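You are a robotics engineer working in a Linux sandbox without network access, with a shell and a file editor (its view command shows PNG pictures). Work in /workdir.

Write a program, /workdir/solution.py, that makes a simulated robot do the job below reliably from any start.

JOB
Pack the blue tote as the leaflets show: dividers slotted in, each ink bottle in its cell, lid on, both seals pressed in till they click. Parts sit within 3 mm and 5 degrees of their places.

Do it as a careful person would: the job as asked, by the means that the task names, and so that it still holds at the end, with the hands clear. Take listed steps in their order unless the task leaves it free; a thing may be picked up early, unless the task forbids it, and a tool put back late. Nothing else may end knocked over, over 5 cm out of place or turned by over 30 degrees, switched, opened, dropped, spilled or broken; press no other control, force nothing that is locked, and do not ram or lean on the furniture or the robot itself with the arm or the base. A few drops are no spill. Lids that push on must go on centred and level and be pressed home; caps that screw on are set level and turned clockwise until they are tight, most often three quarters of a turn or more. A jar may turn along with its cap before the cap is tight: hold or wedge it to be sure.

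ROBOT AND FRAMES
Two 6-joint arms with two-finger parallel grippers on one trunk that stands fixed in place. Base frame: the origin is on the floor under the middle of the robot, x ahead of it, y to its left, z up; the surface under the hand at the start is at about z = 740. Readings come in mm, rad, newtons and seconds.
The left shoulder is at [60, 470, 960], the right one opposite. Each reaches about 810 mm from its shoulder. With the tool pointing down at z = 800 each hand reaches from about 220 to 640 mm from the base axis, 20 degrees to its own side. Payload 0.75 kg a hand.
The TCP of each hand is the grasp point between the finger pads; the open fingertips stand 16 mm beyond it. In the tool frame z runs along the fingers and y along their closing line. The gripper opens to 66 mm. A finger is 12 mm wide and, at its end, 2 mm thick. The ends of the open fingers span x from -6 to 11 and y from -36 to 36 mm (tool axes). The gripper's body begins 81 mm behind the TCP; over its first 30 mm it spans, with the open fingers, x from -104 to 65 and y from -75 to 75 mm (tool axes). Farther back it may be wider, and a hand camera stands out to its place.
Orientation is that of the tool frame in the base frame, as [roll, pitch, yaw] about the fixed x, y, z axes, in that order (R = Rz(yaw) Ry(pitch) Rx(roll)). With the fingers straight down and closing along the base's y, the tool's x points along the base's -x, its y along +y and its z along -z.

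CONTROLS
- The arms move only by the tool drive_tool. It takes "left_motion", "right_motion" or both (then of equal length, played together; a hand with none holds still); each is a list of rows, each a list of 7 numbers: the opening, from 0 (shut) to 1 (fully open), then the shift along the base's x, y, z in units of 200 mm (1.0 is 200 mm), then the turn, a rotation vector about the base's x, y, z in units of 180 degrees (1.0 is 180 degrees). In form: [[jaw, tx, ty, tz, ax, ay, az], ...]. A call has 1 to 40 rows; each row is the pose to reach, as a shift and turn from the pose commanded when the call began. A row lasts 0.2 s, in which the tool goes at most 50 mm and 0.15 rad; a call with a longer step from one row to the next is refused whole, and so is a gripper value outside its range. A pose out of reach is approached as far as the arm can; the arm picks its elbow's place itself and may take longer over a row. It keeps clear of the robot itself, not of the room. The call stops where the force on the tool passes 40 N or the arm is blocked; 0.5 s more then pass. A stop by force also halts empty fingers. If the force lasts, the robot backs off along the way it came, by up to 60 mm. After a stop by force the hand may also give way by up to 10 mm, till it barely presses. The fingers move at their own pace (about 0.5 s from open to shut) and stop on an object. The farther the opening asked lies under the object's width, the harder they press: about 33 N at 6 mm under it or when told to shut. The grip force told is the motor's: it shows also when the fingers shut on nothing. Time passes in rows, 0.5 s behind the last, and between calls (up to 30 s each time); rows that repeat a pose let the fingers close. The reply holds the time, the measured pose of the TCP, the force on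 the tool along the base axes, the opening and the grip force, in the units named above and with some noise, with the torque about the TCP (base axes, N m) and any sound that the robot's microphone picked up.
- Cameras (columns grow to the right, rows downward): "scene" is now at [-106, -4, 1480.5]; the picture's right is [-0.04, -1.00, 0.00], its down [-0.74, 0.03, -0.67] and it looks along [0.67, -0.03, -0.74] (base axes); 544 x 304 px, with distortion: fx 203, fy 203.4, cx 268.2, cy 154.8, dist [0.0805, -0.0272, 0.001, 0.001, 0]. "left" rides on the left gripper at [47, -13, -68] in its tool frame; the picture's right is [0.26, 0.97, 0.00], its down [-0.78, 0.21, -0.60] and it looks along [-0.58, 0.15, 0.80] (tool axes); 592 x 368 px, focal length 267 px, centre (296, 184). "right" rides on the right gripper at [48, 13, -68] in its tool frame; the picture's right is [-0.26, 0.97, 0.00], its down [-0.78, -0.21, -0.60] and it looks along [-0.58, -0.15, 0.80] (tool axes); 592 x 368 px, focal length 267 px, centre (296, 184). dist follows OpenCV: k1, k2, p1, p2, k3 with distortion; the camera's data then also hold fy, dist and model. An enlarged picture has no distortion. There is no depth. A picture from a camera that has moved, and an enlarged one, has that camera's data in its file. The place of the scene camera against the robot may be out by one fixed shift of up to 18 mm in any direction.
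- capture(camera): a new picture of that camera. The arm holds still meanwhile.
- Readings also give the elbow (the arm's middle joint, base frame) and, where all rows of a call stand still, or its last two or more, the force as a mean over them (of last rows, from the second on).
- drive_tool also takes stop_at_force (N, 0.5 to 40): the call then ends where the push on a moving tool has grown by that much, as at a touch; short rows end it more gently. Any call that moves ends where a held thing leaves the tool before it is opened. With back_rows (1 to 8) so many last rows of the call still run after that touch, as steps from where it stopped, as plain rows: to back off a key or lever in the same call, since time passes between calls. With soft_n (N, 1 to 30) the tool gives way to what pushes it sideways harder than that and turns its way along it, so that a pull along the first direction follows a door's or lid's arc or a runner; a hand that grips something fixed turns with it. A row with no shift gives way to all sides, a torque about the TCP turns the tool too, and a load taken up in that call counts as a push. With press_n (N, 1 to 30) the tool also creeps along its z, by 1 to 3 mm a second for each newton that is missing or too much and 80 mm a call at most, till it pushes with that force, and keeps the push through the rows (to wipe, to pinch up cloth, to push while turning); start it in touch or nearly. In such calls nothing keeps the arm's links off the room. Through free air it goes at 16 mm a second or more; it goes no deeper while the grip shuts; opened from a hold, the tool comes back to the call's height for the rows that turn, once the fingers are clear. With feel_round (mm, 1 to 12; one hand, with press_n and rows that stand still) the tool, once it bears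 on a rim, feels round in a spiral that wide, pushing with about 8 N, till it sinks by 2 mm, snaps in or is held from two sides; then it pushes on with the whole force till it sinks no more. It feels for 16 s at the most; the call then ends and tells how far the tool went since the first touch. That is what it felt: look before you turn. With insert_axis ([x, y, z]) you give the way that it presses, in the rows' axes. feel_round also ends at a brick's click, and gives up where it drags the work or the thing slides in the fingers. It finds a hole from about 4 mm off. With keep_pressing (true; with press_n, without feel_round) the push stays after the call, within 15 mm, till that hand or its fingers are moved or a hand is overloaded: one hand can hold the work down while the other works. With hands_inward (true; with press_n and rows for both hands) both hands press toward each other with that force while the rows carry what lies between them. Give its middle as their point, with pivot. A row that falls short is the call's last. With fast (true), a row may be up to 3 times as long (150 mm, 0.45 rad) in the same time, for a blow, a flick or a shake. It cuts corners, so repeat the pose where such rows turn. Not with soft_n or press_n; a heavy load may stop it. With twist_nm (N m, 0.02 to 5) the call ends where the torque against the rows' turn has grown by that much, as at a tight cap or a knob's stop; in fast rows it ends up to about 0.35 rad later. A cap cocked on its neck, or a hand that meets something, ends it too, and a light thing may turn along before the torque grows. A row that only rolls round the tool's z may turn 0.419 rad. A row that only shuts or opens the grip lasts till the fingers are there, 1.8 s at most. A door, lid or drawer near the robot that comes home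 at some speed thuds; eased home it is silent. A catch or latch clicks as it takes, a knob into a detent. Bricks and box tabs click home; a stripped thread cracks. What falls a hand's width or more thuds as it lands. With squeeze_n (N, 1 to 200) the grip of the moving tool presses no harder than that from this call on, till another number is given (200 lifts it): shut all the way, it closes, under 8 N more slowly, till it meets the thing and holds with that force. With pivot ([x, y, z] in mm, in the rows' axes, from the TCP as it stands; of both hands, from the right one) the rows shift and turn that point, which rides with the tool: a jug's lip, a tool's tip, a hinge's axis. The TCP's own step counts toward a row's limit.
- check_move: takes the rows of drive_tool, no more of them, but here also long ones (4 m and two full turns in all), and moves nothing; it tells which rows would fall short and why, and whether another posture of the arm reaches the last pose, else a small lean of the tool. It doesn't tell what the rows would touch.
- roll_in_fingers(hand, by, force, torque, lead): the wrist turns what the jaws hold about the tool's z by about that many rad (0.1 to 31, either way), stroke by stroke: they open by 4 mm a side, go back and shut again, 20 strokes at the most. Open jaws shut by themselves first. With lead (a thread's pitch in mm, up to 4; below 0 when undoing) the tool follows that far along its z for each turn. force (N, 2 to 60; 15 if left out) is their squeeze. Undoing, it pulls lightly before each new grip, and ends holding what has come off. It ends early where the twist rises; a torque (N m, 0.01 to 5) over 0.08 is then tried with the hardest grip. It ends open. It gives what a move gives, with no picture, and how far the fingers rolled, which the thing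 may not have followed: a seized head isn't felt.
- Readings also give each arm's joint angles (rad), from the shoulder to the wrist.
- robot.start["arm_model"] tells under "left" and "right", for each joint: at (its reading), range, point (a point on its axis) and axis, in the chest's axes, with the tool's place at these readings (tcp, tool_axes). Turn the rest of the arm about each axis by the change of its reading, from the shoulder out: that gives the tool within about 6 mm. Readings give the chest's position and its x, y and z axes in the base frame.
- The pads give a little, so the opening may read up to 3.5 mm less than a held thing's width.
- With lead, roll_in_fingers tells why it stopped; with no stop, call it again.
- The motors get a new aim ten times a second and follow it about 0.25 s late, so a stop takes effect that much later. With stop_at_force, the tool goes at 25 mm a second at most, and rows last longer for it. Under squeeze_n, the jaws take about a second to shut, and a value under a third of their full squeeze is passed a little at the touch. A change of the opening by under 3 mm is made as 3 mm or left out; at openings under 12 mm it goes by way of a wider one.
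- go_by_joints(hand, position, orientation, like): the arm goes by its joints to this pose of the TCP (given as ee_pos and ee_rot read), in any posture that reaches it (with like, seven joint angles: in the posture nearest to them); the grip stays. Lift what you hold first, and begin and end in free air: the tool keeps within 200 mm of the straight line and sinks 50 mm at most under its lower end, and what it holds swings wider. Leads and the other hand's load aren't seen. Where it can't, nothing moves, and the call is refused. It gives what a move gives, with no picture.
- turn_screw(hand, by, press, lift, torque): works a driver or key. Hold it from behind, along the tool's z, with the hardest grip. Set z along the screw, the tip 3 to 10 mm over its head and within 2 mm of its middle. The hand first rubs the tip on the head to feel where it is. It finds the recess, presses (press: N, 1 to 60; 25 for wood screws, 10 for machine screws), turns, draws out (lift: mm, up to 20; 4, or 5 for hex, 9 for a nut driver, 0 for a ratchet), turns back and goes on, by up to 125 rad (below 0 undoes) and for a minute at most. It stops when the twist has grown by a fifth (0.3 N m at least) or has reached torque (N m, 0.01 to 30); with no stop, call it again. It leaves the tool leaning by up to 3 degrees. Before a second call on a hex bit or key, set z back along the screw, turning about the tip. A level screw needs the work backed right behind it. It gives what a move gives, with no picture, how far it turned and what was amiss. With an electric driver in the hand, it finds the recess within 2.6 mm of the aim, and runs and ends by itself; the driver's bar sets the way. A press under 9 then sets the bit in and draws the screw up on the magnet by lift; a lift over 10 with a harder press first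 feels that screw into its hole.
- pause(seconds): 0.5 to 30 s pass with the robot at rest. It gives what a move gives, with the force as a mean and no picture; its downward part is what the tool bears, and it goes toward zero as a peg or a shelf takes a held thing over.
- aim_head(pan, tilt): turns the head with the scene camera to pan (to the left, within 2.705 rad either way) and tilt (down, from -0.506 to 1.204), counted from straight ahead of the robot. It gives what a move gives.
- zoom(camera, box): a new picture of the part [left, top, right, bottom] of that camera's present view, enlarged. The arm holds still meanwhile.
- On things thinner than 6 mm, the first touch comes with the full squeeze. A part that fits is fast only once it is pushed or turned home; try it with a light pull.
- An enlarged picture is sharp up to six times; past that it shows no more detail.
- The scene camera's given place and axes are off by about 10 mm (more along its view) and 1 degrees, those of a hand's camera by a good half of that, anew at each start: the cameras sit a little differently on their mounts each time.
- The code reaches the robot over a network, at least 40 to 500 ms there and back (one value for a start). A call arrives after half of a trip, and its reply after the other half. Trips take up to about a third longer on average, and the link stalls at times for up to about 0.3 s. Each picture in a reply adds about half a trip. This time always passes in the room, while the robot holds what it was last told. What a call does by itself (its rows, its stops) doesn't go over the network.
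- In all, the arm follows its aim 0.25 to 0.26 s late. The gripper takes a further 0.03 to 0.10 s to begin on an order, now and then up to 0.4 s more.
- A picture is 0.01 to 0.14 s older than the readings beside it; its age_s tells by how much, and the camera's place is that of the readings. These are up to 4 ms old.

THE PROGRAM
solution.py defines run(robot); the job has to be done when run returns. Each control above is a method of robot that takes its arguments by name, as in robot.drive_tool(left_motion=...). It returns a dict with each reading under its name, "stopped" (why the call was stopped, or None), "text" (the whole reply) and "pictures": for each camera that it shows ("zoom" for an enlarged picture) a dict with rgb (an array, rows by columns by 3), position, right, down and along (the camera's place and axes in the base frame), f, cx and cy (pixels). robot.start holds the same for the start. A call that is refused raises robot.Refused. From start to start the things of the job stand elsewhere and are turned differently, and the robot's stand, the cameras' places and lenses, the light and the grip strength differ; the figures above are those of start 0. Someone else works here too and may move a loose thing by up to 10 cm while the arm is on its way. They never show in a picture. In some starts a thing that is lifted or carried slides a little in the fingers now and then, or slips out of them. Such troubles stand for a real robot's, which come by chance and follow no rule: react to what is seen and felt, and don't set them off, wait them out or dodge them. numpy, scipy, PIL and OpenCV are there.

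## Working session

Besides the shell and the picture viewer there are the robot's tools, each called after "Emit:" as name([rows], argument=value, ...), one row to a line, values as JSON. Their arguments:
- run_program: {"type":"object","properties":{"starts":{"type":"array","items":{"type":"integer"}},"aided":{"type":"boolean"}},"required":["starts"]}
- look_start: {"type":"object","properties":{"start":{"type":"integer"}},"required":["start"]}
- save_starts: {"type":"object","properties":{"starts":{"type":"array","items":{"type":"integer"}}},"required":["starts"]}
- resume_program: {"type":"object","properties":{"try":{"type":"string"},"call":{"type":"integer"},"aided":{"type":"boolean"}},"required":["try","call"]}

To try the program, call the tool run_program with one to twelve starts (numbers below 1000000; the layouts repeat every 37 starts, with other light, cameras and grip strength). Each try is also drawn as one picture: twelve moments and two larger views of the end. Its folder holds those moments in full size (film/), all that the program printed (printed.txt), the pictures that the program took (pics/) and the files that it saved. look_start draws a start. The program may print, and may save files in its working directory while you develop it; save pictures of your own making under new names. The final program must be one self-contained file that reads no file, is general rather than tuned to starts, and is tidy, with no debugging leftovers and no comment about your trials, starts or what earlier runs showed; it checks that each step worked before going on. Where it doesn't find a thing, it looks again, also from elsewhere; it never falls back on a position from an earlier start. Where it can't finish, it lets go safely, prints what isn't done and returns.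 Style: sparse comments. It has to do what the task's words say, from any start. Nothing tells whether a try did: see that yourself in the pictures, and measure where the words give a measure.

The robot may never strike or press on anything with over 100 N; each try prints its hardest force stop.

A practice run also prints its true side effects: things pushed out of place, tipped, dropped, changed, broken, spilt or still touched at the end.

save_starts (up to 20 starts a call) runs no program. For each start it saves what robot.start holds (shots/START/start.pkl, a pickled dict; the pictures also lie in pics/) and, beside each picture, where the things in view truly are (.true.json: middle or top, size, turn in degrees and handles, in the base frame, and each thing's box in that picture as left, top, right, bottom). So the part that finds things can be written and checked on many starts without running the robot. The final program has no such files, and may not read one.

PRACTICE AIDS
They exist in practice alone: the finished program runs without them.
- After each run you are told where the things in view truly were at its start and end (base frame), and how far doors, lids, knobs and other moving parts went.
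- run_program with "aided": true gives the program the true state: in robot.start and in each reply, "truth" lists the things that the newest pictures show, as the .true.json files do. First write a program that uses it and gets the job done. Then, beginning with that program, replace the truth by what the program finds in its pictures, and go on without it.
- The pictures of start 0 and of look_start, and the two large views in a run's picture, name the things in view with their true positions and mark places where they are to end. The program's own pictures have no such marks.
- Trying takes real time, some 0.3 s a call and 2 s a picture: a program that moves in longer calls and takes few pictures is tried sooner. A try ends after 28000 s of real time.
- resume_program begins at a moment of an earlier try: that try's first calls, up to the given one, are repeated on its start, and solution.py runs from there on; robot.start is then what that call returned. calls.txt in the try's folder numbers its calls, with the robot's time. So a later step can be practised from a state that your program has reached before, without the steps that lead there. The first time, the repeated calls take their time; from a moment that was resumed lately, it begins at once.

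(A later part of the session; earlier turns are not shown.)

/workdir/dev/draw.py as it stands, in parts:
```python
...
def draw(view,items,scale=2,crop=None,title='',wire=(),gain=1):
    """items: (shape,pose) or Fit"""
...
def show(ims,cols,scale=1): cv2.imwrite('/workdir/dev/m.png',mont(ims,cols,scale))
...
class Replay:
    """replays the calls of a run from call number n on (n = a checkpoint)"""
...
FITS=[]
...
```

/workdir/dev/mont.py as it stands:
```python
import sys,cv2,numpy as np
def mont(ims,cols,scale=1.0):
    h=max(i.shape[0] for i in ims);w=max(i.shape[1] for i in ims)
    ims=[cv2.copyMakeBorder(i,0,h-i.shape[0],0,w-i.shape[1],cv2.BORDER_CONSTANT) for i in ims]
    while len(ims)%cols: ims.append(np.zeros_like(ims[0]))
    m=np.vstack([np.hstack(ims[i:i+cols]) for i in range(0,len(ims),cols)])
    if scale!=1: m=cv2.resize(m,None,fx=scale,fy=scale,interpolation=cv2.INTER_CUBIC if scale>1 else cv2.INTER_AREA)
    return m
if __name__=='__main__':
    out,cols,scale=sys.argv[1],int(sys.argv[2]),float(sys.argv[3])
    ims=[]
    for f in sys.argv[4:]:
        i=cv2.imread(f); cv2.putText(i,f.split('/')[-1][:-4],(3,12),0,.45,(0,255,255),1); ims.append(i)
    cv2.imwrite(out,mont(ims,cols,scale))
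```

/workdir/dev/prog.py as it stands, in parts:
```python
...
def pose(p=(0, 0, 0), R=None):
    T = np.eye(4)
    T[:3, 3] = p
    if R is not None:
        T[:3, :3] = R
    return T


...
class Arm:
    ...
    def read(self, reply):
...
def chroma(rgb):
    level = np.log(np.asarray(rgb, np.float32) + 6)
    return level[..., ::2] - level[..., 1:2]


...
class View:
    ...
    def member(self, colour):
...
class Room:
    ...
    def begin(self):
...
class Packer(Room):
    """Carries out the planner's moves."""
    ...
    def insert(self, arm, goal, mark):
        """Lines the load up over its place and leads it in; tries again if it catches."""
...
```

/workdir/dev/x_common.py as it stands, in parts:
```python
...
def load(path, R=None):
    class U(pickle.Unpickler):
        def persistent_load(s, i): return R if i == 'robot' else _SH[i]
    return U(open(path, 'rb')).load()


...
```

```bash
cd /workdir; cat src/g_work.py; ps aux --sort=-%cpu | head -5; kill %1 2>/dev/null
```

```text
# ---------------------------------------------------------------- handling

MASS = {LONG: 0.03, SHORT: 0.015, LID: 0.15, SEAL: 0.0, TOTE: 0.0, **{b: 0.1 for b in BOTTLES}}
# The heights over its place at which a part is lined up and at which it has found its way in.
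ENTRY = {LONG: (65, 43), SHORT: (65, 43), LID: (12, 0), SEAL: (20, 7), **{b: (58, 25) for b in BOTTLES}}
SLACK = {LONG: 4, SHORT: 4, **{b: 2.2 for b in BOTTLES}}


class Packer(Room):
    """Carries out the planner's moves."""

    def __init__(self, robot):
        super().__init__(robot)
        self.begun, self.missed, self.fresh, self.left = None, [], None, []

    def visit(self, arm, thing, R):
        """A view of the thing from close by, with the tool turned as nearly like R as may be."""
        P = apply(thing.pose, thing.shape.core)
        P = P[P[:, 2] >= np.median(P[:, 2])]
        upright = unit(np.cross(R[:, 2], -Z)) * np.arccos(np.clip(-R[2, 2], -1, 1))
        near = 130 + 0.7 * thing.shape.radius
        choices = [(self.lookout(arm.hand, P.mean(0), turn(s * upright) @ R, near + d), d / 60 + 2 * s * norm(upright))
                   for d in (0, 30, 70, 120, 180) for s in (0, 0.35, 0.7, 1)]
        T = self.vantage(arm.hand, P, choices, thing)
        if T is None:
            return self.close_up(thing)
        self.travel(arm, T)
        return self.snap(arm.hand) if thing.shape.radius > 50 else self.close_up(thing, arm.hand)

    def surroundings(self, arm, thing):
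        """The hand's and the scene camera's views of the thing and the place below the hand."""
        below = arm.tool()[:3, 3] * [1, 1, 0] + [(x, y, TABLE) for x in (-90, 90) for y in (-130, 130)]
        return [self.snap(arm.hand), self.snap("scene", np.vstack([below, apply(thing.pose, thing.shape.corners)]))]

    def check_near(self, thing, views):
        """Raises Trouble if the thing or a loose neighbour is missing from its place."""
        for t in self.things:
            if t is thing or not t.group and not thing.failures and norm((t.pose - thing.pose)[:2, 3]) < 150 + t.shape.radius:
                must(not self.coverage(t, t.pose, views, len(t.shape.core) / 2) < 0.12, f"the {t.name} is not where it was")

    def opening(self, thing, T, width):
        """How wide the fingers may open round the thing at the tool pose T."""
        if not width:
            return 0
        relief = Relief([t for t in self.things if t is not thing] + self.table.fixtures, T)
        costs = {width + more: relief.crowding(T[None], width + more)[0] for more in (9, 14, 20)}
        return max(w for w, cost in costs.items() if cost <= costs[width + 9] < np.inf or w == width + 9)

    def approach(self, arm, move):
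        """Looks at the thing from close by, and brings the fingers down to it."""
        thing, planned = move.thing, move.thing.pose
        mark = self.find(RACK)[0] if thing.group is RACK else thing
        arm.jaw = OPEN
        view = self.visit(arm, thing, (thing.pose @ move.take)[:3, :3])
        must(self.refit(mark, [view], resting(mark, 2.5, 1.5 if mark.group else 3)), f"the {mark.name} is not where it was")
        must(norm(gap(planned, thing.pose)[3:]) < 20 * DEG, f"the {thing.name} lies another way round")
        over = within_reach(arm.hand, self.above(arm, thing.pose @ move.take, 16), 595)
        self.travel(arm, over)
        views = self.surroundings(arm, mark)
        self.check_near(mark, views)
        fit = Fit(mark.shape, mark.pose, resting(mark, 1, 0.5 if mark.group else 2), views[:1], mark)
        must(fit.share > (0.6 if mark.shape.radius > 150 else 0.35) or fit.expected < 40, f"the {mark.name} is not where it was")
        if fit.share > 0.7 and fit.count > 30:
            self.shove(mark, fit.pose)
        T = thing.pose @ move.take
        arm.grip(self.opening(thing, T, move.width), 2)
        for height in sorted({self.above(arm, T)[2, 3] - T[2, 3], 12}, reverse=True):
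            must(arm.slide(within_reach(arm.hand, shifted(T, height * Z), 597)), "the hand was stopped")
            arm.settle(within_reach(arm.hand, shifted(T, height * Z), 597), 1.0, 3, learn=height > 12)
        must(arm.slide(T, learn=False), "the hand was stopped")
        must(norm(arm.settle(T, 1.0, 3, learn=False) * [0.7, 0.7, 1]) < 3.5, f"the hand does not get round the {thing.name}")

    def rake(self, arm, move):
        self.approach(arm, move)
        self.things.remove(move.thing)
        arm.slide(shifted(move.thing.pose @ move.take, move.step), 4, learn=False)
        self.withdraw(arm)

    def grasp(self, arm, move):
        thing = move.thing
        self.approach(arm, move)
        grip = inv(thing.pose) @ arm.tool()
        must(max(1.2, 0.78 * move.width - 1) < arm.grip(0) < move.width + 3, f"the {thing.name} is not between the fingers")
        if thing is not self.top():
            self.held[arm.hand] = thing, move.take @ nudge(gap(move.take, grip) * [1, 0, 1, 0, 1, 0])
            thing.group, arm.load, self.begun = None, MASS[thing.shape], move

    def release(self, arm, thing, width):
        if self.held.pop(arm.hand, None):
            self.begun = None
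        arm.load = 0.0
        arm.grip(self.opening(thing, arm.tool(), width))
        self.withdraw(arm)

    def withdraw(self, arm):
        over = within_reach(arm.hand, shifted(self.above(arm, arm.tool(), 8), 3 * Z), 595)
        must(arm.slide(over, 8, learn=False), "the hand was stopped")

    def register(self, views, mark):
        """Corrects the views' poses by a thing whose place is known; gives those that can be relied on."""
        fits = {}
        for view in views:
            doubt = spread(1.2, 1.2, 0.3, 0.05, 0.05, 0.3) if view.trimmed else spread(1.5, 1.5, 1, 0.25, 0.25, 0.4)
            doubt = moved(doubt, pose(-mark.shape.middle))
            if view.camera in HANDS and not view.trimmed:
                doubt += moved(spread(0.3, 0.3, 0.3, 0.2, 0.2, 0.2), inv(view.pose) @ mark.pose)
            fits[view] = Fit(mark.shape, mark.pose, doubt, [view], mark)
        good = [view for view, fit in fits.items() if fit.sure(20)]
        must(good or all(fit.expected < 60 for fit in fits.values()), f"the {mark.name} is not where it was")
        for view in good:
            view.pose = mark.pose @ inv(fits[view].pose) @ view.pose
        return [view for view in views if view in good or view.trimmed]

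    def sight(self, arm, mark, error, play, needed=True):
        """Measures how the load sits in the fingers, and gives the tool's true pose within the one that is read."""
        thing, grip = self.held[arm.hand]
        views = self.surroundings(arm, mark or thing)
        own = views[0]
        own.pose = arm.tool() @ error @ self.rig.lens(arm.hand)
        if mark:
            both = np.vstack([apply(t.pose, t.shape.corners) for t in (thing, mark)])
            views = self.register(views + [self.snap(OTHER[arm.hand], both)], mark)
        else:
            self.check_near(thing, views)
        tool, fits = own.pose @ inv(self.rig.lens(arm.hand)), []
        for mm, deg in ((1.5 * play, play * (0.15 if thing.shape in BOTTLES else 1.5)), (6, 8)):
            doubt = spread(mm, 0.4, mm, min(deg, 0.6), deg, min(deg, 0.6)) + (own not in views) * spread(2, 2, 2, 0.5, 0.5, 0.5)
            fits.append(Fit(thing.shape, tool @ inv(grip), moved(doubt, inv(grip)), views, thing))
        fit = fits[fits[1].share > fits[0].share + 0.1]
        if fit.sure(10):
            self.held[arm.hand] = thing, inv(fit.pose) @ tool
        must(fit.sure(10) or not needed and arm.width > 0.6 * self.begun.width, f"the {thing.name} is not seen in the hand")
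        return inv(arm.tool()) @ tool

    def aim(self, arm, goal, height, error):
        """The pose to be read when the load is at this height over the goal."""
        return shifted(goal @ self.held[arm.hand][1] @ inv(error), height * Z)

    def bring(self, arm, goal, height, error, free=True):
        """Takes the load to this height over the goal; tells how far above that it stays."""
        T = self.aim(arm, goal, height, error)
        must(arm.slide(T, 4, free and height > 10), "the hand was stopped")
        if free:
            arm.settle(T, 0.6, point=apply(inv(T), goal[:3, 3] + height * Z), learn=height > 10)
        return arm.tool()[2, 3] - T[2, 3]

    def entered(self, arm, goal, error):
        """Whether the load stands straight in the mouth of its place."""
        thing, grip = self.held[arm.hand]
        off = inv(goal) @ arm.tool() @ error @ inv(grip)
        return norm(off[:2, 3]) < 3 and off[2, 3] < ENTRY[thing.shape][1] + 4.5 and norm(off[:2, 2]) < 4 * DEG

    def lower(self, arm, goal, mark, error):
        """Leads the load in; tells whether it may be let go. A divider that binds in the fingers slides home by itself."""
        thing = self.held[arm.hand][0]
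        inside = ENTRY[thing.shape][1]
        if thing.shape in BOTTLES:
            return self.bring(arm, goal, inside, error) < 5 and self.bring(arm, goal, 1.5, error) < 4
        if not self.entered(arm, goal, error):
            self.bring(arm, goal, inside, error, False)
        error = self.sight(arm, mark, error, 0.5, False)
        if not self.entered(arm, goal, error):
            return False
        if thing.shape not in DIVIDERS:
            self.press(arm, self.aim(arm, goal, 0, error), 55 if thing.shape is SEAL else 20)
            return thing.shape is LID or arm.snapped
        for height in (32, 21, 11, 2):
            if self.aim(arm, goal, height, error)[2, 3] < arm.tool()[2, 3]:
                if self.bring(arm, goal, height, error, False) > 5 + 5 * min(thing.failures, 2):
                    break
        return arm.follow([arm.q] * 2, learn=False)

    def insert(self, arm, goal, mark):
        """Lines the load up over its place and leads it in; tries again if it catches."""
        thing, error = self.held[arm.hand][0], np.eye(4)
        arm.snapped = False
        if thing.shape in DIVIDERS and self.entered(arm, goal, error) and self.lower(arm, goal, mark, error):
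            return
        self.withdraw(arm)
        T, mouth = self.aim(arm, goal, 0, error), ENTRY[thing.shape][0]
        clear = max(mouth, self.above(arm, T)[2, 3] - T[2, 3])
        self.travel(arm, shifted(T, clear * Z), 25)
        for attempt in range(3):
            error = self.sight(arm, mark, error, 1)
            if clear > mouth + 10:
                self.bring(arm, goal, clear, error)
            self.bring(arm, goal, mouth, error)
            error = self.sight(arm, mark, error, 0.6)
            self.bring(arm, goal, mouth, error)
            if self.lower(arm, goal, mark, error):
                return
            self.bring(arm, goal, clear, error, False)
        raise Trouble(f"the {thing.name} does not go in")

    def press(self, arm, T, most):
        """Pushes straight down at T, harder step by step, till it clicks."""
        for force in range(0, most + 1, 5):
            arm.load = -force / 9.81
            ran = arm.follow([arm.joints(T)] * 2, learn=False)
            if arm.snapped or not ran:
                break
        arm.load = 0.0
        arm.follow([arm.q] * 2, learn=False)

    def audit(self):
        """Ties the resting cameras to the tote, and checks the part last packed; before the lid, all of them."""
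        top = self.top()
        views = self.register([self.close_up(top, camera) for camera in ("scene",) + HANDS if camera not in self.held], top)
        self.trims = {view.camera: view.pose @ inv(self.rig.camera(view.camera, view.q)) for view in views}
        for thing in [t for t in self.things if t.place is not None and top is self.tote and (t is self.fresh or self.undone()[0] is LID)]:
            T, middle = thing.pose, thing.shape.middle
            wide = spread(2, 1, 14, 1, 4, 1) if thing.shape in DIVIDERS else spread(5, 5, 3, 3, 3, 1)
            fits = [Fit(thing.shape, T, moved(doubt, pose(-middle)), views, thing) for doubt in (spread(1.5, 1.5, 0.4, 0.2, 0.2, 0.2), wide)]
            fit = fits[fits[1].share > fits[0].share + 0.1]
            miss = norm(apply(fit.pose, middle) - apply(T, middle))
            if fit.share > 0.5 and (miss > SLACK[thing.shape] or norm(gap(T, fit.pose)[3:5]) > 4 * DEG):
                thing.pose, thing.place, thing.group = fit.pose, None, None
                thing.failures += 1
            elif fit.share < 0.5 and self.coverage(thing, T, views) < 0.2:
                self.things.remove(thing)
            else:
                thing.failures = 0
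        self.fresh = None

    def set_down(self, arm, goal, mark=None):
        self.travel(arm, self.above(arm, self.aim(arm, goal, 0, np.eye(4)), 16), 25)
        error = self.sight(arm, mark, np.eye(4), 1, False)
        self.bring(arm, goal, 6, error)
        self.bring(arm, goal, -1, error, False)

    def carry(self, arm, move):
        thing, mark = move.thing, self.top()
        goal = move.goal @ move.leave @ inv(move.take)
        if move.place is None:
            self.withdraw(arm)
            self.set_down(arm, goal, mark if goal[2, 3] > TABLE + RIM else None)
        else:
            self.insert(arm, goal, mark)
        thing.pose, thing.place, thing.group = goal, move.place, None if move.place is None else TOTE
        self.release(arm, move.thing, move.width)
        if move.place is None:
            thing.failures = 0
        else:
            self.fresh, self.left = thing, []

    def drag(self, arm, move):
        """Pulls in stages, each time aiming ahead by as much as the tote has held the hand back."""
        self.left.append(self.tote.pose)
        goal, lead = move.goal @ inv(move.thing.pose) @ arm.tool(), np.zeros(3)
        for T in line(arm.tool(), goal, 30) + [goal] * 2:
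            ahead = shifted(T @ pose(R=turn(lead[2] * T[2, :3])), np.r_[lead[:2], 0])
            slid = arm.slide(within_reach(arm.hand, ahead, 597), 4, learn=False)
            if not slid:
                break
            lag = np.r_[(T - arm.tool())[:2, 3], rotvec(T[:3, :3] @ arm.tool()[:3, :3].T)[2]]
            lead = np.clip(lead + 0.8 * lag, (-20, -20, -0.12), (20, 20, 0.12))
        arm.follow([arm.q] * 2, learn=False)
        self.shove(move.thing, move.goal if slid else arm.tool() @ inv(move.take))
        self.release(arm, move.thing, move.width)

    def perform(self, move):
        arm = self.arms[move.hand]
        if isinstance(move, Push):
            return self.rake(arm, move)
        if arm.hand not in self.held:
            self.grasp(arm, move)
        return self.drag(arm, move) if move.thing is self.top() else self.carry(arm, move)

    def recover(self, move):
        """After a failed move: keeps hold of what is still in the hand, forgets what has left it, and draws back."""
        arm = self.arms[move.hand]
        move.thing.failures += 1
        if arm.hand in self.held and arm.width < max(1.2, 0.6 * move.width):
            self.things.remove(move.thing)
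            self.fallen.add(move.thing.shape)
            self.release(arm, move.thing, move.width)
        elif arm.hand in self.held:
            self.withdraw(arm)
        else:
            self.release(arm, move.thing, max(move.width, arm.width - 9))

    def next_move(self):
        for attempt in range(3):
            with contextlib.suppress(Trouble):
                self.survey()
                if self.lacking() != self.missed or attempt:
                    self.search()
                    self.missed = self.lacking()
                self.audit()
                move = Planner(self.things, self.table, self.begun).next(self.left)
                if move:
                    return move
        raise Trouble(f"no {self.undone()[0].name} is in sight and reach")

    def undone(self):
        return [shape for k, (step, shape, at) in enumerate(PLACES) if all(t.place != k for t in self.things)]

    def work(self):
        self.begin()
        for count in range(70):
            if not self.undone():
                return
            move = self.next_move()
            must(move.thing.failures < 8, f"the {move.thing.name} could not be handled")
            try:
                self.perform(move)
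            except (Trouble, self.robot.Refused) as trouble:
                print(f"trying again: {trouble}")
                with contextlib.suppress(Trouble):
                    self.recover(move)

    def finish(self):
        """Puts back whatever is still held, and takes the hands clear."""
        for hand, arm in self.arms.items():
            with contextlib.suppress(Trouble, self.robot.Refused):
                if hand in self.held:
                    self.set_down(arm, self.begun.origin)
                    self.release(arm, self.begun.thing, self.begun.width)
                if self.table:
                    self.rest(hand)


def run(robot):
    packer = Packer(robot)
    try:
        packer.work()
    except (Trouble, robot.Refused) as trouble:
        print(f"stopped: {trouble}")
    packer.finish()
    undone = packer.undone()
    print("not in place: " + ", ".join(shape.name for shape in undone) if undone else "the tote is packed and sealed")
USER       PID %CPU %MEM    VSZ   RSS TTY      STAT START   TIME COMMAND
root      4723  0.6  0.0      0     0 ?        I    02:26   1:42 [kdamond.0]
root         1  0.5  0.3  66288 13840 ?        S<Ll Dec24   2:26 /process_api --firecracker-init --addr 0.0.0.0:2024 --max-ws-buffer-size 32768 --block-local-connections --log-vsock-port 5002 --control-vsock-port 5001 --listen-vsock-port 2024 --tcp-readiness-only --auth-required
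root      6971  0.0  0.0      0     0 ?        I    06:21   0:00 [kworker/0:2-virtio_vsock]
```

```bash
cd /workdir; cat runs/029_start196/log.txt; ls runs/029_start196 runs/029_start196/pics; cat runs/029_start196/calls.txt | head -30; cat dev/draw.py
```

```text
STOPPED the tote is not to be seen Traceback (most recent call last):
  File "solution.py", line 2139, in run
    try: room.work()
         ~~~~~~~~~^^
  File "solution.py", line 1909, in work
    self.begin()
    ~~~~~~~~~~^^
  File "solution.py", line 1337, in begin
    self.moor()
    ~~~~~~~~~^^
  File "solution.py", line 1360, in moor
    raise Trouble("the tote is not to be seen")
prog.Trouble: the tote is not to be seen

END 15 5.1 cpu 4.374713666
runs/029_start196:
calls.txt
film
film.png
fits
log.txt
pics
printed.txt
rec.pkl
solution.py

runs/029_start196/pics:
000_left.json
000_left.png
000_right.json
000_right.png
000_scene.json
000_scene.png
005_scene.json
005_scene.png
006_zoom.json
006_zoom.png
007_zoom.json
007_zoom.png
008_zoom.json
008_zoom.png
009_zoom.json
009_zoom.png
010_zoom.json
010_zoom.png
011_zoom.json
011_zoom.png
012_zoom.json
012_zoom.png
013_zoom.json
013_zoom.png
015_zoom.json
015_zoom.png
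016_zoom.json
016_zoom.png
017_zoom.json
017_zoom.png
1 1.8 s go_by_joints
2 3.8 s go_by_joints
3 5.1 s aim_head
4 5.4 s capture
5 5.8 s zoom
6 6.2 s zoom
7 7.3 s zoom
8 7.9 s zoom
9 8.5 s zoom
10 8.9 s zoom
11 10.1 s zoom
12 10.7 s zoom
13 11.2 s zoom
14 11.6 s zoom
15 12.8 s zoom
import sys; sys.path.insert(0,'/workdir/dev')
from prog import *
from mont import mont
import pickle,glob
np.set_printoptions(precision=2,suppress=True,linewidth=180)
def draw(view,items,scale=2,crop=None,title='',wire=(),gain=1):
    """items: (shape,pose) or Fit"""
    im=cv2.resize(np.clip(view.rgb[:,:,::-1]*gain,0,255).astype(np.uint8),None,fx=scale,fy=scale,interpolation=cv2.INTER_CUBIC); allp=[]
    for it in items:
        if not isinstance(it,Fit):
            f=Fit.__new__(Fit); f.shape,f.pose=it[:2]; f.but=it[2] if len(it)>2 else None; it=f
        E=it.visible(view)
        if len(E)==0: continue
        uv=view.project(apply(it.pose,E[:,:3]))*scale; allp.append(uv)
        for p in uv: cv2.circle(im,(int((p[0]-.5)*16),int((p[1]-.5)*16)),14,(0,255,0) if it.shape.colour!='green' else (255,0,255),-1,cv2.LINE_AA,4)
    for sh,T in wire:
        for s in sh.solids:
            uv=view.project(apply(T,s.corners))*scale; allp.append(uv)
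            cv2.polylines(im,[cv2.convexHull(np.clip(uv,-5000,5000).astype(np.int32))],True,(0,255,255),1,cv2.LINE_AA)
    if crop is not None and allp:
        c=np.vstack(allp); c=(c.min(0)+c.max(0))/2; w,h=crop; x=int(np.clip(c[0]-w/2,0,max(0,im.shape[1]-w))); y=int(np.clip(c[1]-h/2,0,max(0,im.shape[0]-h))); im=im[y:y+h,x:x+w].copy()
    cv2.putText(im,title,(3,12),0,.45,(0,255,255),1); return im
def show(ims,cols,scale=1): cv2.imwrite('/workdir/dev/m.png',mont(ims,cols,scale))
class End(BaseException): pass
import json,os
exec(open('/workdir/dev/x_common.py').read())
class Replay:
    """replays the calls of a run from call number n on (n = a checkpoint)"""
    class Refused(Exception): pass
    def __init__(s,run,n=0,upto=10**9,base=0):
        s.dir=glob.glob(f'/workdir/runs/{run}*')[0]; s.log=[l for l in pickle.load(open(s.dir+'/rec.pkl','rb')) if not isinstance(l[2],str)]; s.i=n-base; s.upto=upto-base; s.b0=base; s.truth=None
    def pictures(s,n):
        out={}
        shots=[i+1+s.b0 for i,l in enumerate(s.log) if l[0] in ('capture','zoom')]
        files=sorted((f for f in glob.glob(s.dir+'/pics/*.png') if not f.split('/')[-1].startswith('000')),key=lambda f:int(f.split('/')[-1].split('_')[0]))
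        files=files[len(files)-len(shots):]
        for f in [files[shots.index(n)]] if n in shots else []:
            p=json.load(open(f[:-3]+'json')); p['rgb']=cv2.imread(f)[:,:,::-1]; out[f[:-4].split('_')[-1]]=p
        return out
    def __getattr__(s,name):
        if name.startswith('__'): raise AttributeError(name)
        def call(**k):
            if s.i>=min(s.upto,len(s.log)) or s.log[s.i][0]!=name: raise End(s.i+s.b0,name)
            r=s.log[s.i][2]; s.i+=1; s.truth=r.get('truth') or s.truth
            return dict(r,pictures=s.pictures(s.i+s.b0))
        return call
def resumed(run,n,upto=10**9,base=0):
    R=Replay(run,n,upto,base); return R,load(R.dir+'/room%d.pkl'%n,R)
FITS=[]
_init=Fit.__init__
def _spy(s,shape,prior,*a,**k): _init(s,shape,prior,*a,**k); s.prior=prior; FITS.append(s)
Fit.__init__=_spy
def rect(view,T,u,v,ur,vr,s=6,grid=10,title='',gain=1.3,o=(0,0,0)):
    """rectify onto plane o+a*u+b*v in frame T"""
    a=np.arange(ur[0],ur[1],1/s)+.5/s; b=np.arange(vr[1],vr[0],-1/s)-.5/s
    P=apply(T,np.array(o)+a[None,:,None]*np.array(u,float)+b[:,None,None]*np.array(v,float))
    at=(view.project(P)-.5).astype(np.float32); im=np.clip(cv2.remap(view.rgb,at[...,0],at[...,1],cv2.INTER_CUBIC)[:,:,::-1]*gain,0,255).astype(np.uint8).copy()
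    for x in np.arange(np.ceil(ur[0]/grid)*grid,ur[1],grid):
        for y in np.arange(np.ceil(vr[0]/grid)*grid,vr[1],grid): cv2.circle(im,(int((x-ur[0])*s),int((vr[1]-y)*s)),1,(255,255,255),-1)
        if round(x/grid)%2==0: cv2.putText(im,'%d'%x,(int((x-ur[0])*s)-8,im.shape[0]-3),0,.35,(0,255,255))
    for y in np.arange(np.ceil(vr[0]/grid)*grid,vr[1],grid): cv2.putText(im,'%d'%y,(0,int((vr[1]-y)*s)+4),0,.35,(0,255,255))
    cv2.putText(im,title,(30,12),0,.45,(0,255,255),1); return im
def lying(x,y,yaw): return flat(x,y,yaw,TABLE+9)@pose(R=ry(-np.pi/2))@pose((0,0,-16))
def tune(make,p0,inst,iters=5,free=None,sig=3.):
    """make(p)->shape; inst: list of [pose,doubt,views]"""
    p=np.array(p0,float); free=list(range(len(p))) if free is None else free
    for it in range(iters):
        sh=make(p); H=np.eye(len(free))/sig**2; g=(np.array(p0)-p)[free]/sig**2; res=[]
        alts=[make(p+1e-3*np.eye(len(p))[i]) for i in free]
        for I in inst:
            f=Fit(sh,I[0],I[1],I[2],I[3] if len(I)>3 else None); A=[];b=[];w=[]
            for k,v in enumerate(I[2]):
                eye=apply(inv(f.pose),v.pose[:3,3]); E=sh.edges(eye); Ev=f.visible(v); r=f.sample(k,0)
                if r is None: continue
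                idx=[np.argmin(np.abs(E-e).sum(1)) for e in Ev]; at=lambda P:v.project(apply(f.pose,P)); uv=at(Ev[:,:3])
                n=unit(at(Ev[:,:3]+.1*Ev[:,3:6])-uv)[:,::-1]*[1,-1]; n*=np.where(((at(Ev[:,:3]+.1*Ev[:,6:])-uv)*n).sum(1)<0,-1,1)[:,None]
                Es=[a.edges(eye) for a in alts]
                if any(len(e)!=len(E) for e in Es): continue
                Jp=np.array([((at(e[idx,:3])-uv)*n).sum(1)/1e-3 for e in Es]).T
                px=v.f/norm(eye); pl,wt=v.steps(uv,n,int(3+2*px),sh.colour); sg=max(1,px*(1.5 if it<2 else .7)); like=wt*np.exp(-.5*(pl/sg)**2); j=like.argmax(1); rr=np.arange(len(j))
                A.append(np.c_[Jp,r[0]@f.root]); b.append(pl[rr,j]); w.append(like[rr,j]*4)
            if not A: continue
            A=np.vstack(A);b=np.concatenate(b);w=np.concatenate(w); M=(A.T*w)@A; m=A.T@(w*b); n=len(free); Mi=np.linalg.inv(M[n:,n:]+np.eye(6)*8)
            H+=M[:n,:n]-M[:n,n:]@Mi@M[n:,:n]; g+=m[:n]-M[:n,n:]@Mi@m[n:]; res.append(f)
        p[free]+=np.linalg.solve(H,g)
    print(p,'\n sd',np.sqrt(np.diag(np.linalg.inv(H))),[round(f.share,2) for f in res]); return p,res
D={s:pickle.load(open(f'/workdir/runs/017_start{s}/out.pkl','rb')) for s in (40,43)} if 'D017' in sys.argv else None
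```

```bash
cd /workdir; python dev/build.py >/dev/null; cat > /tmp/t.py <<'E'
exec(open('/workdir/dev/draw.py').read())
rec=pickle.load(open('/workdir/runs/029_start196/rec.pkl','rb'))
print([ (l[0]) for l in rec][:5], type(rec[0][2]))
d='/workdir/runs/029_start196/pics/'
ims=[cv2.imread(d+f) for f in sorted(os.listdir(d)) if f.endswith('png') and ('zoom' in f or '005' in f)]
show(ims[:6],3)
for o in rec[3][2]['truth']: print(o['name'],o['centre'],o.get('yaw'))
E
python /tmp/t.py; sed -n 1,60p dev/build.py
```

```text
['go_by_joints', 'go_by_joints', 'aim_head', 'capture', 'zoom'] <class 'dict'>
blue tote [648.0, -161.0, 783.0] 78.0
long divider [441.0, -117.0, 774.0] -86.0
short divider [400.0, -41.0, 774.0] -86.0
short divider [410.0, -197.0, 774.0] -86.0
short divider [364.0, -43.0, 774.0] -86.0
red ink bottle [617.0, 119.0, 776.0] -5.0
black ink bottle [456.0, 346.0, 776.0] 68.0
yellow ink bottle [719.0, 140.0, 776.0] -17.0
green ink bottle [722.0, 338.0, 776.0] 123.0
green ink bottle [530.0, 101.0, 776.0] 67.0
yellow ink bottle [519.0, 255.0, 776.0] -51.0
black ink bottle [646.0, 252.0, 776.0] -17.0
red ink bottle [410.0, 244.0, 776.0] 64.0
grey tote lid [505.0, -496.0, 757.0] -9.0
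orange seal [506.0, -250.0, 749.0] -63.0
orange seal [386.0, -362.0, 749.0] -160.0
import sys,glob
# usage: build.py [extra files...]  -> solution.py ; with no extras = final program
src=''.join(open(f).read() for f in sorted(glob.glob('/workdir/src/[a-z]_*.py')))
open('/workdir/dev/prog.py','w').write(src)
if len(sys.argv)>1: src+=open('/workdir/dev/harness.py').read()+''.join(open(f).read() for f in sys.argv[1:])
open('/workdir/solution.py','w').write(src)
```

View /workdir/dev/m.png

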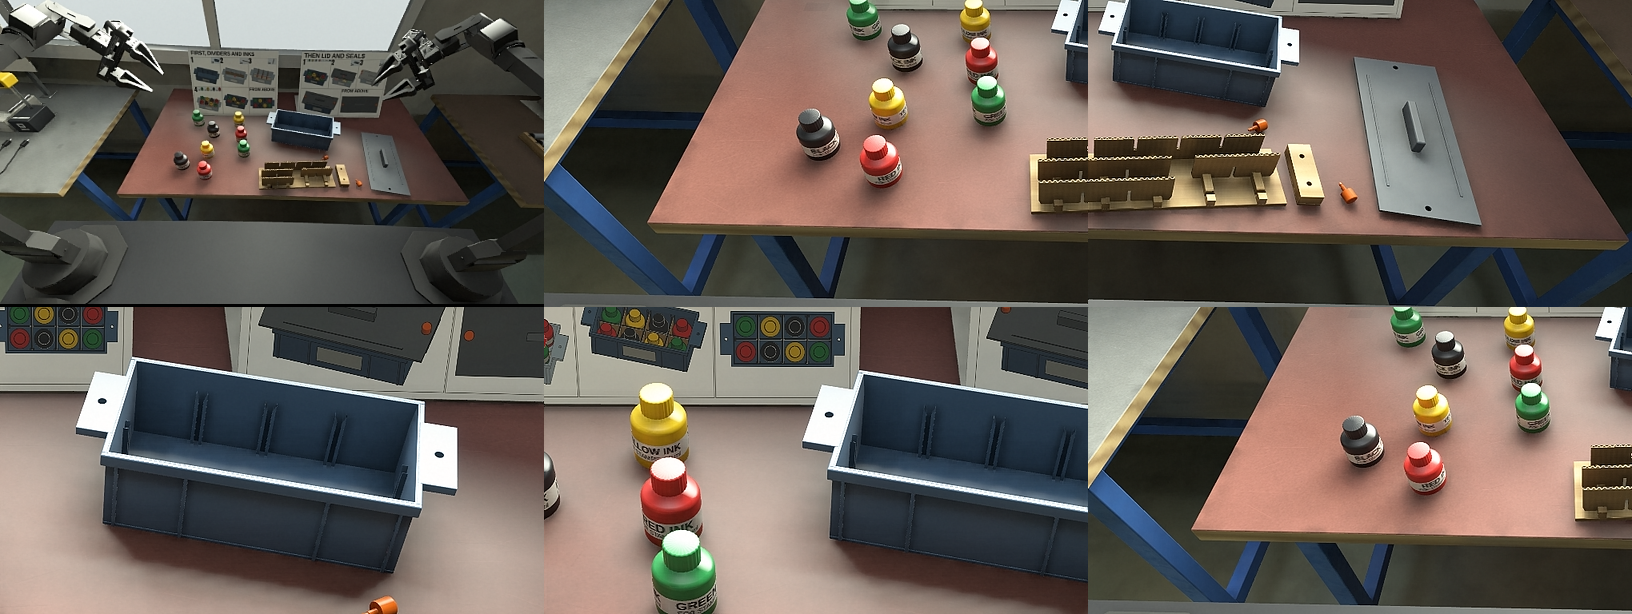

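```bash
cd /workdir; cat > /tmp/t.py <<'E'
exec(open('/workdir/dev/draw.py').read())
R=Replay('029_start196')
import json
st=pickle.load(open('/workdir/shots/0/start.pkl','rb')) if os.path.exists('/workdir/shots/0/start.pkl') else None
d=R.dir+'/pics/'
pics={}
for c in ('left','right','scene'):
    p=json.load(open(d+'000_%s.json'%c)); p['rgb']=cv2.imread(d+'000_%s.png'%c)[:,:,::-1]; pics[c]=p
print(os.listdir('/workdir/shots')[:50])
print(open('/workdir/dev/harness.py').read())
E
python /tmp/t.py; cat dev/offsee.py
```

```text
['3', '23', '33', '8', '5', '17', '35', '26', '27', '21', '9', '2', '11', '25', '13', '6', '14', '19', '29', '30', '24', '36', '7', '0', '31', '22', '20', '10', '18', '15', '32', '12', '16', '4', '1', '28', '34']


# ================================================================ dev harness
import pickle, time, traceback, os, re


class Rec:
    def __init__(s, robot):
        s.__dict__.update(r=robot, log=[], start=robot.start, Refused=robot.Refused, truth=robot.start.get('truth'), t=0, base=0)
        s.out = open('log.txt', 'w', buffering=1)

    def say(s, *a):
        print(*a, file=s.out)

    def __getattr__(s, name):
        if name.startswith('__'): raise AttributeError(name)
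        f = getattr(s.r, name)
        def call(**k):
            try:
                r = f(**k)
            except s.r.Refused as e:
                s.log.append((name, k, str(e))); s.say('  REFUSED', name, e); raise
            s.log.append((name, k, {a: b for a, b in r.items() if a != 'pictures'}))
            if r.get('truth'): s.truth = r['truth']
            if r.get('time_s'): s.t = r['time_s']
            if r.get('stopped'): s.say('  STOP', s.base + len(s.log), r['stopped'])
            extra = [l for l in r.get('text', '').split('\n') if re.search('sound|click|heard|thud', l, re.I)]
            if extra: s.say('  SOUND', s.base + len(s.log), extra)
            return r
        return call

    def save(s):
        pickle.dump(s.log, open('rec.pkl', 'wb'))


np.set_printoptions(precision=1, suppress=True, linewidth=170)

import sys,time,glob; sys.path.insert(0,'/workdir/dev')
from draw import *
exec(open('/workdir/dev/x_common.py').read())
class Fake:
    def __init__(s,n):
        s.rig,s.frames,s.casts,s.q,s.tiles,s.truth,s.start=pickle.load(open(f'/workdir/runs/020_start{n}/mosaic.pkl','rb')); s.n=0
        s.whole=s.frames['scene']
    def zoom(s,camera,box):
        s.n+=1; w=s.whole; K=np.array([[w['f'],0,w['cx']],[0,w['f'],w['cy']],[0,0,1]])
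        c=cv2.undistortPoints(np.array([[[(box[0]+box[2])/2,(box[1]+box[3])/2]]]),K,np.array(w['dist'],float))[0,0]
        f=w['f']*544/(box[2]-box[0]); centre=np.array([272,153.5])-c*f
        if f<650:
            t=min(s.tiles[:2],key=lambda t:norm(t['c']/t['f']-centre/f))
            if abs(t['f']-f)<60 and norm(t['c']-centre)<50: return {'pictures':{'zoom':dict(w,rgb=t['rgb'],f=t['f'],cx=t['c'][0],cy=t['c'][1])}}
        n=(np.stack(np.meshgrid(np.arange(544)+.5,np.arange(307)+.5),-1)-centre)/f
        out=np.zeros((307,544,3),np.float32); ref=None
        for i,t in enumerate(s.tiles):
            uv=n*t['f']+t['c']; ok=((uv>2)&(uv<[542,305])).all(-1)
            if ok.any():
                im=lookup(t['rgb'].astype(np.float32),uv); both=ok&(out.sum(2)>0)
                if both.sum()>50: im*=out[both].mean(0)/im[both].mean(0)
                out[ok]=im[ok]
        return {'pictures':{'zoom':dict(w,rgb=np.clip(out,0,255),f=f,cx=centre[0],cy=centre[1])}}
def scene(n):
    F=Fake(n); room=Room(F); room.rig,room.frames,room.casts=F.rig,F.frames,F.casts
    for h,a in room.arms.items(): a.q=F.q[h]
    room.rest=lambda h:None
    room.tote=Thing(TOTE,room.rig.tote()); room.things=[room.tote]
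    return F,room
STARTS=[87,102,104,84,89,108,83,85,74,94]
if __name__=='__main__':
    ims=[]
    for n in eval(sys.argv[1]):
        F,room=scene(n); t0=time.time(); room.survey()
        errs=compare(room,F).split(']'); import re
        print(n,'lacking',[s.name for s in room.lacking()],'zooms',F.n,'far',room.table.fixtures[1].shape.corners[:,0].min(),'holder',[t.pose[:2,3].round() for t in room.things if t.shape is HOLDER],'near',MAP_X[(room.table.inland[:,380]>0).argmax()],MAP_Y[np.flatnonzero(room.table.inland[120]>0)[[0,-1]]],'%.0fs'%(time.time()-t0),[e.strip()+']' for e in errs if e and max(abs(int(v)) for v in re.findall(r'-?\d+',e))>5])
        ims+=[draw(v,[(t.shape,t.pose,t) for t in room.things],1.4,title=str(n),gain=1.3) for v in room.overview()]
    show(ims[:8],2)
```

Emit:
save_starts(starts=[196])

```text
shots/196: start.pkl, pics/000_scene.true.json, pics/000_right.true.json, pics/000_left.true.json
```

```bash
cd /workdir; cat > /tmp/t.py <<'E'
exec(open('/workdir/dev/draw.py').read())
R=Replay('029_start196'); R.start=pickle.load(open('/workdir/shots/196/start.pkl','rb'))
room=Packer(R)
try: room.begin()
except (End,Trouble) as e: print('end',e)
ims=[]
for f in FITS:
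    print(f.count,f.expected,f.share,f.pose[:3,3]); ims.append(draw(f.views[0],[f],1.5))
v=FITS[0].views[0]
print(v.level,v.cast)
for p in [(105,95),(440,135),(250,77),(250,178),(260,230),(230,130),(60,200),(480,250),(300,40),(470,60)]:
    print(p,v.rgb[p[1],p[0]],chroma(v.rgb[p[1],p[0]])-v.cast,v.member('blue')[p[1],p[0]])
ims=ims[:2]+[cv2.resize(cv2.cvtColor((v.member('blue')*255).astype(np.uint8),cv2.COLOR_GRAY2BGR),None,fx=1.5,fy=1.5)]
show(ims,2)
E
python /tmp/t.py
```

```text
end the tote is not to be seen
188 338 0.5562130177514792 [ 679.3  -164.63  726.55]
75 338 0.22189349112426035 [679.77   3.96 756.7 ]
171 338 0.5059171597633136 [ 685.9  -167.55  721.33]
80 338 0.23668639053254437 [675.53 -27.33 754.31]
164 338 0.48520710059171596 [ 686.33 -167.08  720.95]
177.15662 [-0.1  -0.01]
(105, 95) [28. 41. 50.] [-0.23  0.19] 0.24358326
(440, 135) [255. 255. 254.] [0.1  0.01] 0.0045983642
(250, 77) [40. 57. 74.] [-0.22  0.25] 0.8366958
(250, 178) [47. 57. 66.] [-0.08  0.15] 0.81585264
(260, 230) [38. 45. 53.] [-0.05  0.16] 0.59133947
(230, 130) [29. 44. 58.] [-0.26  0.26] 0.92859
(60, 200) [186. 165. 153.] [ 0.21 -0.06] 0.00016272876
(480, 250) [194. 175. 163.] [ 0.2  -0.06] 0.00021659196
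(300, 40) [36. 44. 51.] [-0.08  0.14] 0.8277518
(470, 60) [49. 51. 51.] [0.06 0.01] 0.011035645
```

View /workdir/dev/m.png

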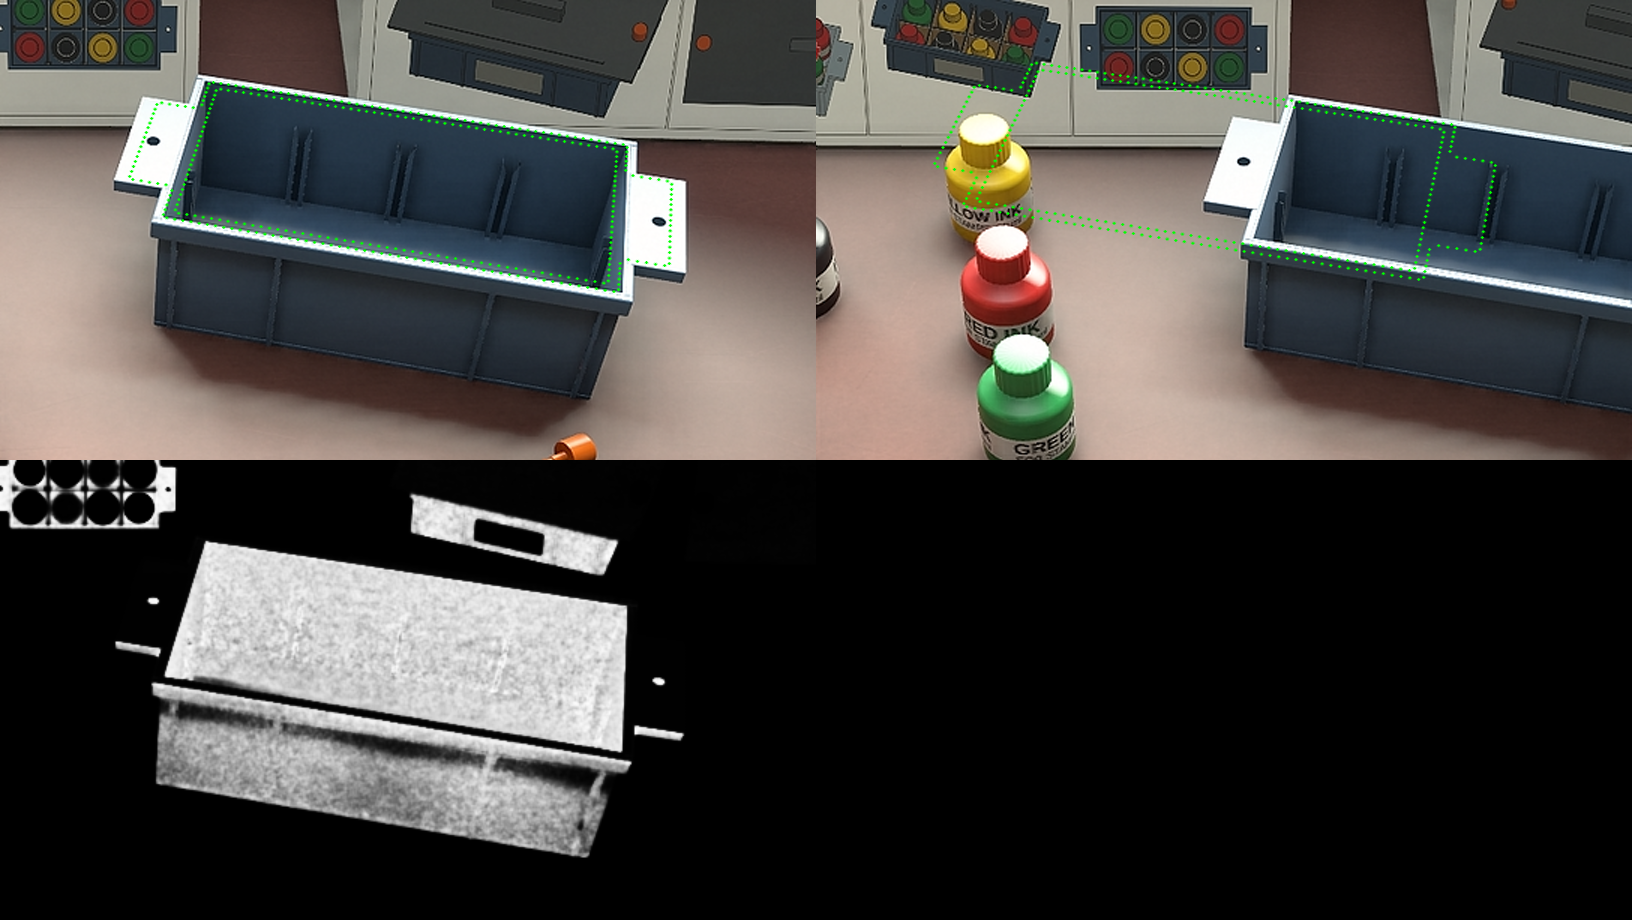

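Emit:
save_starts(starts=[300,301,302,303,304,305,306,307,308,309,310,311,312,313,314,315,316,317,318,319])

```text
shots/300: start.pkl, pics/000_scene.true.json, pics/000_right.true.json, pics/000_left.true.json
shots/301: start.pkl, pics/000_scene.true.json, pics/000_right.true.json, pics/000_left.true.json
shots/302: start.pkl, pics/000_scene.true.json, pics/000_right.true.json, pics/000_left.true.json
shots/303: start.pkl, pics/000_scene.true.json, pics/000_right.true.json, pics/000_left.true.json
shots/304: start.pkl, pics/000_scene.true.json, pics/000_right.true.json, pics/000_left.true.json
shots/305: start.pkl, pics/000_scene.true.json, pics/000_right.true.json, pics/000_left.true.json
shots/306: start.pkl, pics/000_scene.true.json, pics/000_right.true.json, pics/000_left.true.json
shots/307: start.pkl, pics/000_scene.true.json, pics/000_right.true.json, pics/000_left.true.json
shots/308: start.pkl, pics/000_scene.true.json, pics/000_right.true.json, pics/000_left.true.json
shots/309: start.pkl, pics/000_scene.true.json, pics/000_right.true.json, pics/000_left.true.json
shots/310: start.pkl, pics/000_scene.true.json, pics/000_right.true.json, pics/000_left.true.json
shots/311: start.pkl, pics/000_scene.true.json, pics/000_right.true.json, pics/000_left.true.json
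shots/312: start.pkl, pics/000_scene.true.json, pics/000_right.true.json, pics/000_left.true.json
shots/313: start.pkl, pics/000_scene.true.json, pics/000_right.true.json, pics/000_left.true.json
shots/314: start.pkl, pics/000_scene.true.json, pics/000_right.true.json, pics/000_left.true.json
shots/315: start.pkl, pics/000_scene.true.json, pics/000_right.true.json, pics/000_left.true.json
shots/316: start.pkl, pics/000_scene.true.json, pics/000_right.true.json, pics/000_left.true.json
shots/317: start.pkl, pics/000_scene.true.json, pics/000_right.true.json, pics/000_left.true.json
shots/318: start.pkl, pics/000_scene.true.json, pics/000_right.true.json, pics/000_left.true.json
shots/319: start.pkl, pics/000_scene.true.json, pics/000_right.true.json, pics/000_left.true.json
```

Emit:
save_starts(starts=[320,321,322,323,324,325,326,327,328,329,330,331,332,333,334,335,336,337,338,339])

```text
shots/320: start.pkl, pics/000_scene.true.json, pics/000_right.true.json, pics/000_left.true.json
shots/321: start.pkl, pics/000_scene.true.json, pics/000_right.true.json, pics/000_left.true.json
shots/322: start.pkl, pics/000_scene.true.json, pics/000_right.true.json, pics/000_left.true.json
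shots/323: start.pkl, pics/000_scene.true.json, pics/000_right.true.json, pics/000_left.true.json
shots/324: start.pkl, pics/000_scene.true.json, pics/000_right.true.json, pics/000_left.true.json
shots/325: start.pkl, pics/000_scene.true.json, pics/000_right.true.json, pics/000_left.true.json
shots/326: start.pkl, pics/000_scene.true.json, pics/000_right.true.json, pics/000_left.true.json
shots/327: start.pkl, pics/000_scene.true.json, pics/000_right.true.json, pics/000_left.true.json
shots/328: start.pkl, pics/000_scene.true.json, pics/000_right.true.json, pics/000_left.true.json
shots/329: start.pkl, pics/000_scene.true.json, pics/000_right.true.json, pics/000_left.true.json
shots/330: start.pkl, pics/000_scene.true.json, pics/000_right.true.json, pics/000_left.true.json
shots/331: start.pkl, pics/000_scene.true.json, pics/000_right.true.json, pics/000_left.true.json
shots/332: start.pkl, pics/000_scene.true.json, pics/000_right.true.json, pics/000_left.true.json
shots/333: start.pkl, pics/000_scene.true.json, pics/000_right.true.json, pics/000_left.true.json
shots/334: start.pkl, pics/000_scene.true.json, pics/000_right.true.json, pics/000_left.true.json
shots/335: start.pkl, pics/000_scene.true.json, pics/000_right.true.json, pics/000_left.true.json
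shots/336: start.pkl, pics/000_scene.true.json, pics/000_right.true.json, pics/000_left.true.json
shots/337: start.pkl, pics/000_scene.true.json, pics/000_right.true.json, pics/000_left.true.json
shots/338: start.pkl, pics/000_scene.true.json, pics/000_right.true.json, pics/000_left.true.json
shots/339: start.pkl, pics/000_scene.true.json, pics/000_right.true.json, pics/000_left.true.json
```

Emit:
save_starts(starts=[340,341,342,343,344,345,346,347,348,349,350,351,352,353,354,355,356,357,358,359])

```text
shots/340: start.pkl, pics/000_scene.true.json, pics/000_right.true.json, pics/000_left.true.json
shots/341: start.pkl, pics/000_scene.true.json, pics/000_right.true.json, pics/000_left.true.json
shots/342: start.pkl, pics/000_scene.true.json, pics/000_right.true.json, pics/000_left.true.json
shots/343: start.pkl, pics/000_scene.true.json, pics/000_right.true.json, pics/000_left.true.json
shots/344: start.pkl, pics/000_scene.true.json, pics/000_right.true.json, pics/000_left.true.json
shots/345: start.pkl, pics/000_scene.true.json, pics/000_right.true.json, pics/000_left.true.json
shots/346: start.pkl, pics/000_scene.true.json, pics/000_right.true.json, pics/000_left.true.json
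shots/347: start.pkl, pics/000_scene.true.json, pics/000_right.true.json, pics/000_left.true.json
shots/348: start.pkl, pics/000_scene.true.json, pics/000_right.true.json, pics/000_left.true.json
shots/349: start.pkl, pics/000_scene.true.json, pics/000_right.true.json, pics/000_left.true.json
shots/350: start.pkl, pics/000_scene.true.json, pics/000_right.true.json, pics/000_left.true.json
shots/351: start.pkl, pics/000_scene.true.json, pics/000_right.true.json, pics/000_left.true.json
shots/352: start.pkl, pics/000_scene.true.json, pics/000_right.true.json, pics/000_left.true.json
shots/353: start.pkl, pics/000_scene.true.json, pics/000_right.true.json, pics/000_left.true.json
shots/354: start.pkl, pics/000_scene.true.json, pics/000_right.true.json, pics/000_left.true.json
shots/355: start.pkl, pics/000_scene.true.json, pics/000_right.true.json, pics/000_left.true.json
shots/356: start.pkl, pics/000_scene.true.json, pics/000_right.true.json, pics/000_left.true.json
shots/357: start.pkl, pics/000_scene.true.json, pics/000_right.true.json, pics/000_left.true.json
shots/358: start.pkl, pics/000_scene.true.json, pics/000_right.true.json, pics/000_left.true.json
shots/359: start.pkl, pics/000_scene.true.json, pics/000_right.true.json, pics/000_left.true.json
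```

```bash
cd /workdir; cat > /tmp/t.py <<'E'
import cv2,sys,numpy as np
sys.path.insert(0,'/workdir/dev')
from mont import mont
ims=[]
for n in range(300,360):
    im=cv2.imread(f'/workdir/shots/{n}/pics/000_scene.png')[85:215,130:440].copy()
    cv2.putText(im,str(n),(3,12),0,.45,(0,255,255),1); ims.append(im)
cv2.imwrite('/workdir/dev/m.png',mont(ims,6,1))
E
python /tmp/t.py
```

```text
(no output)
```

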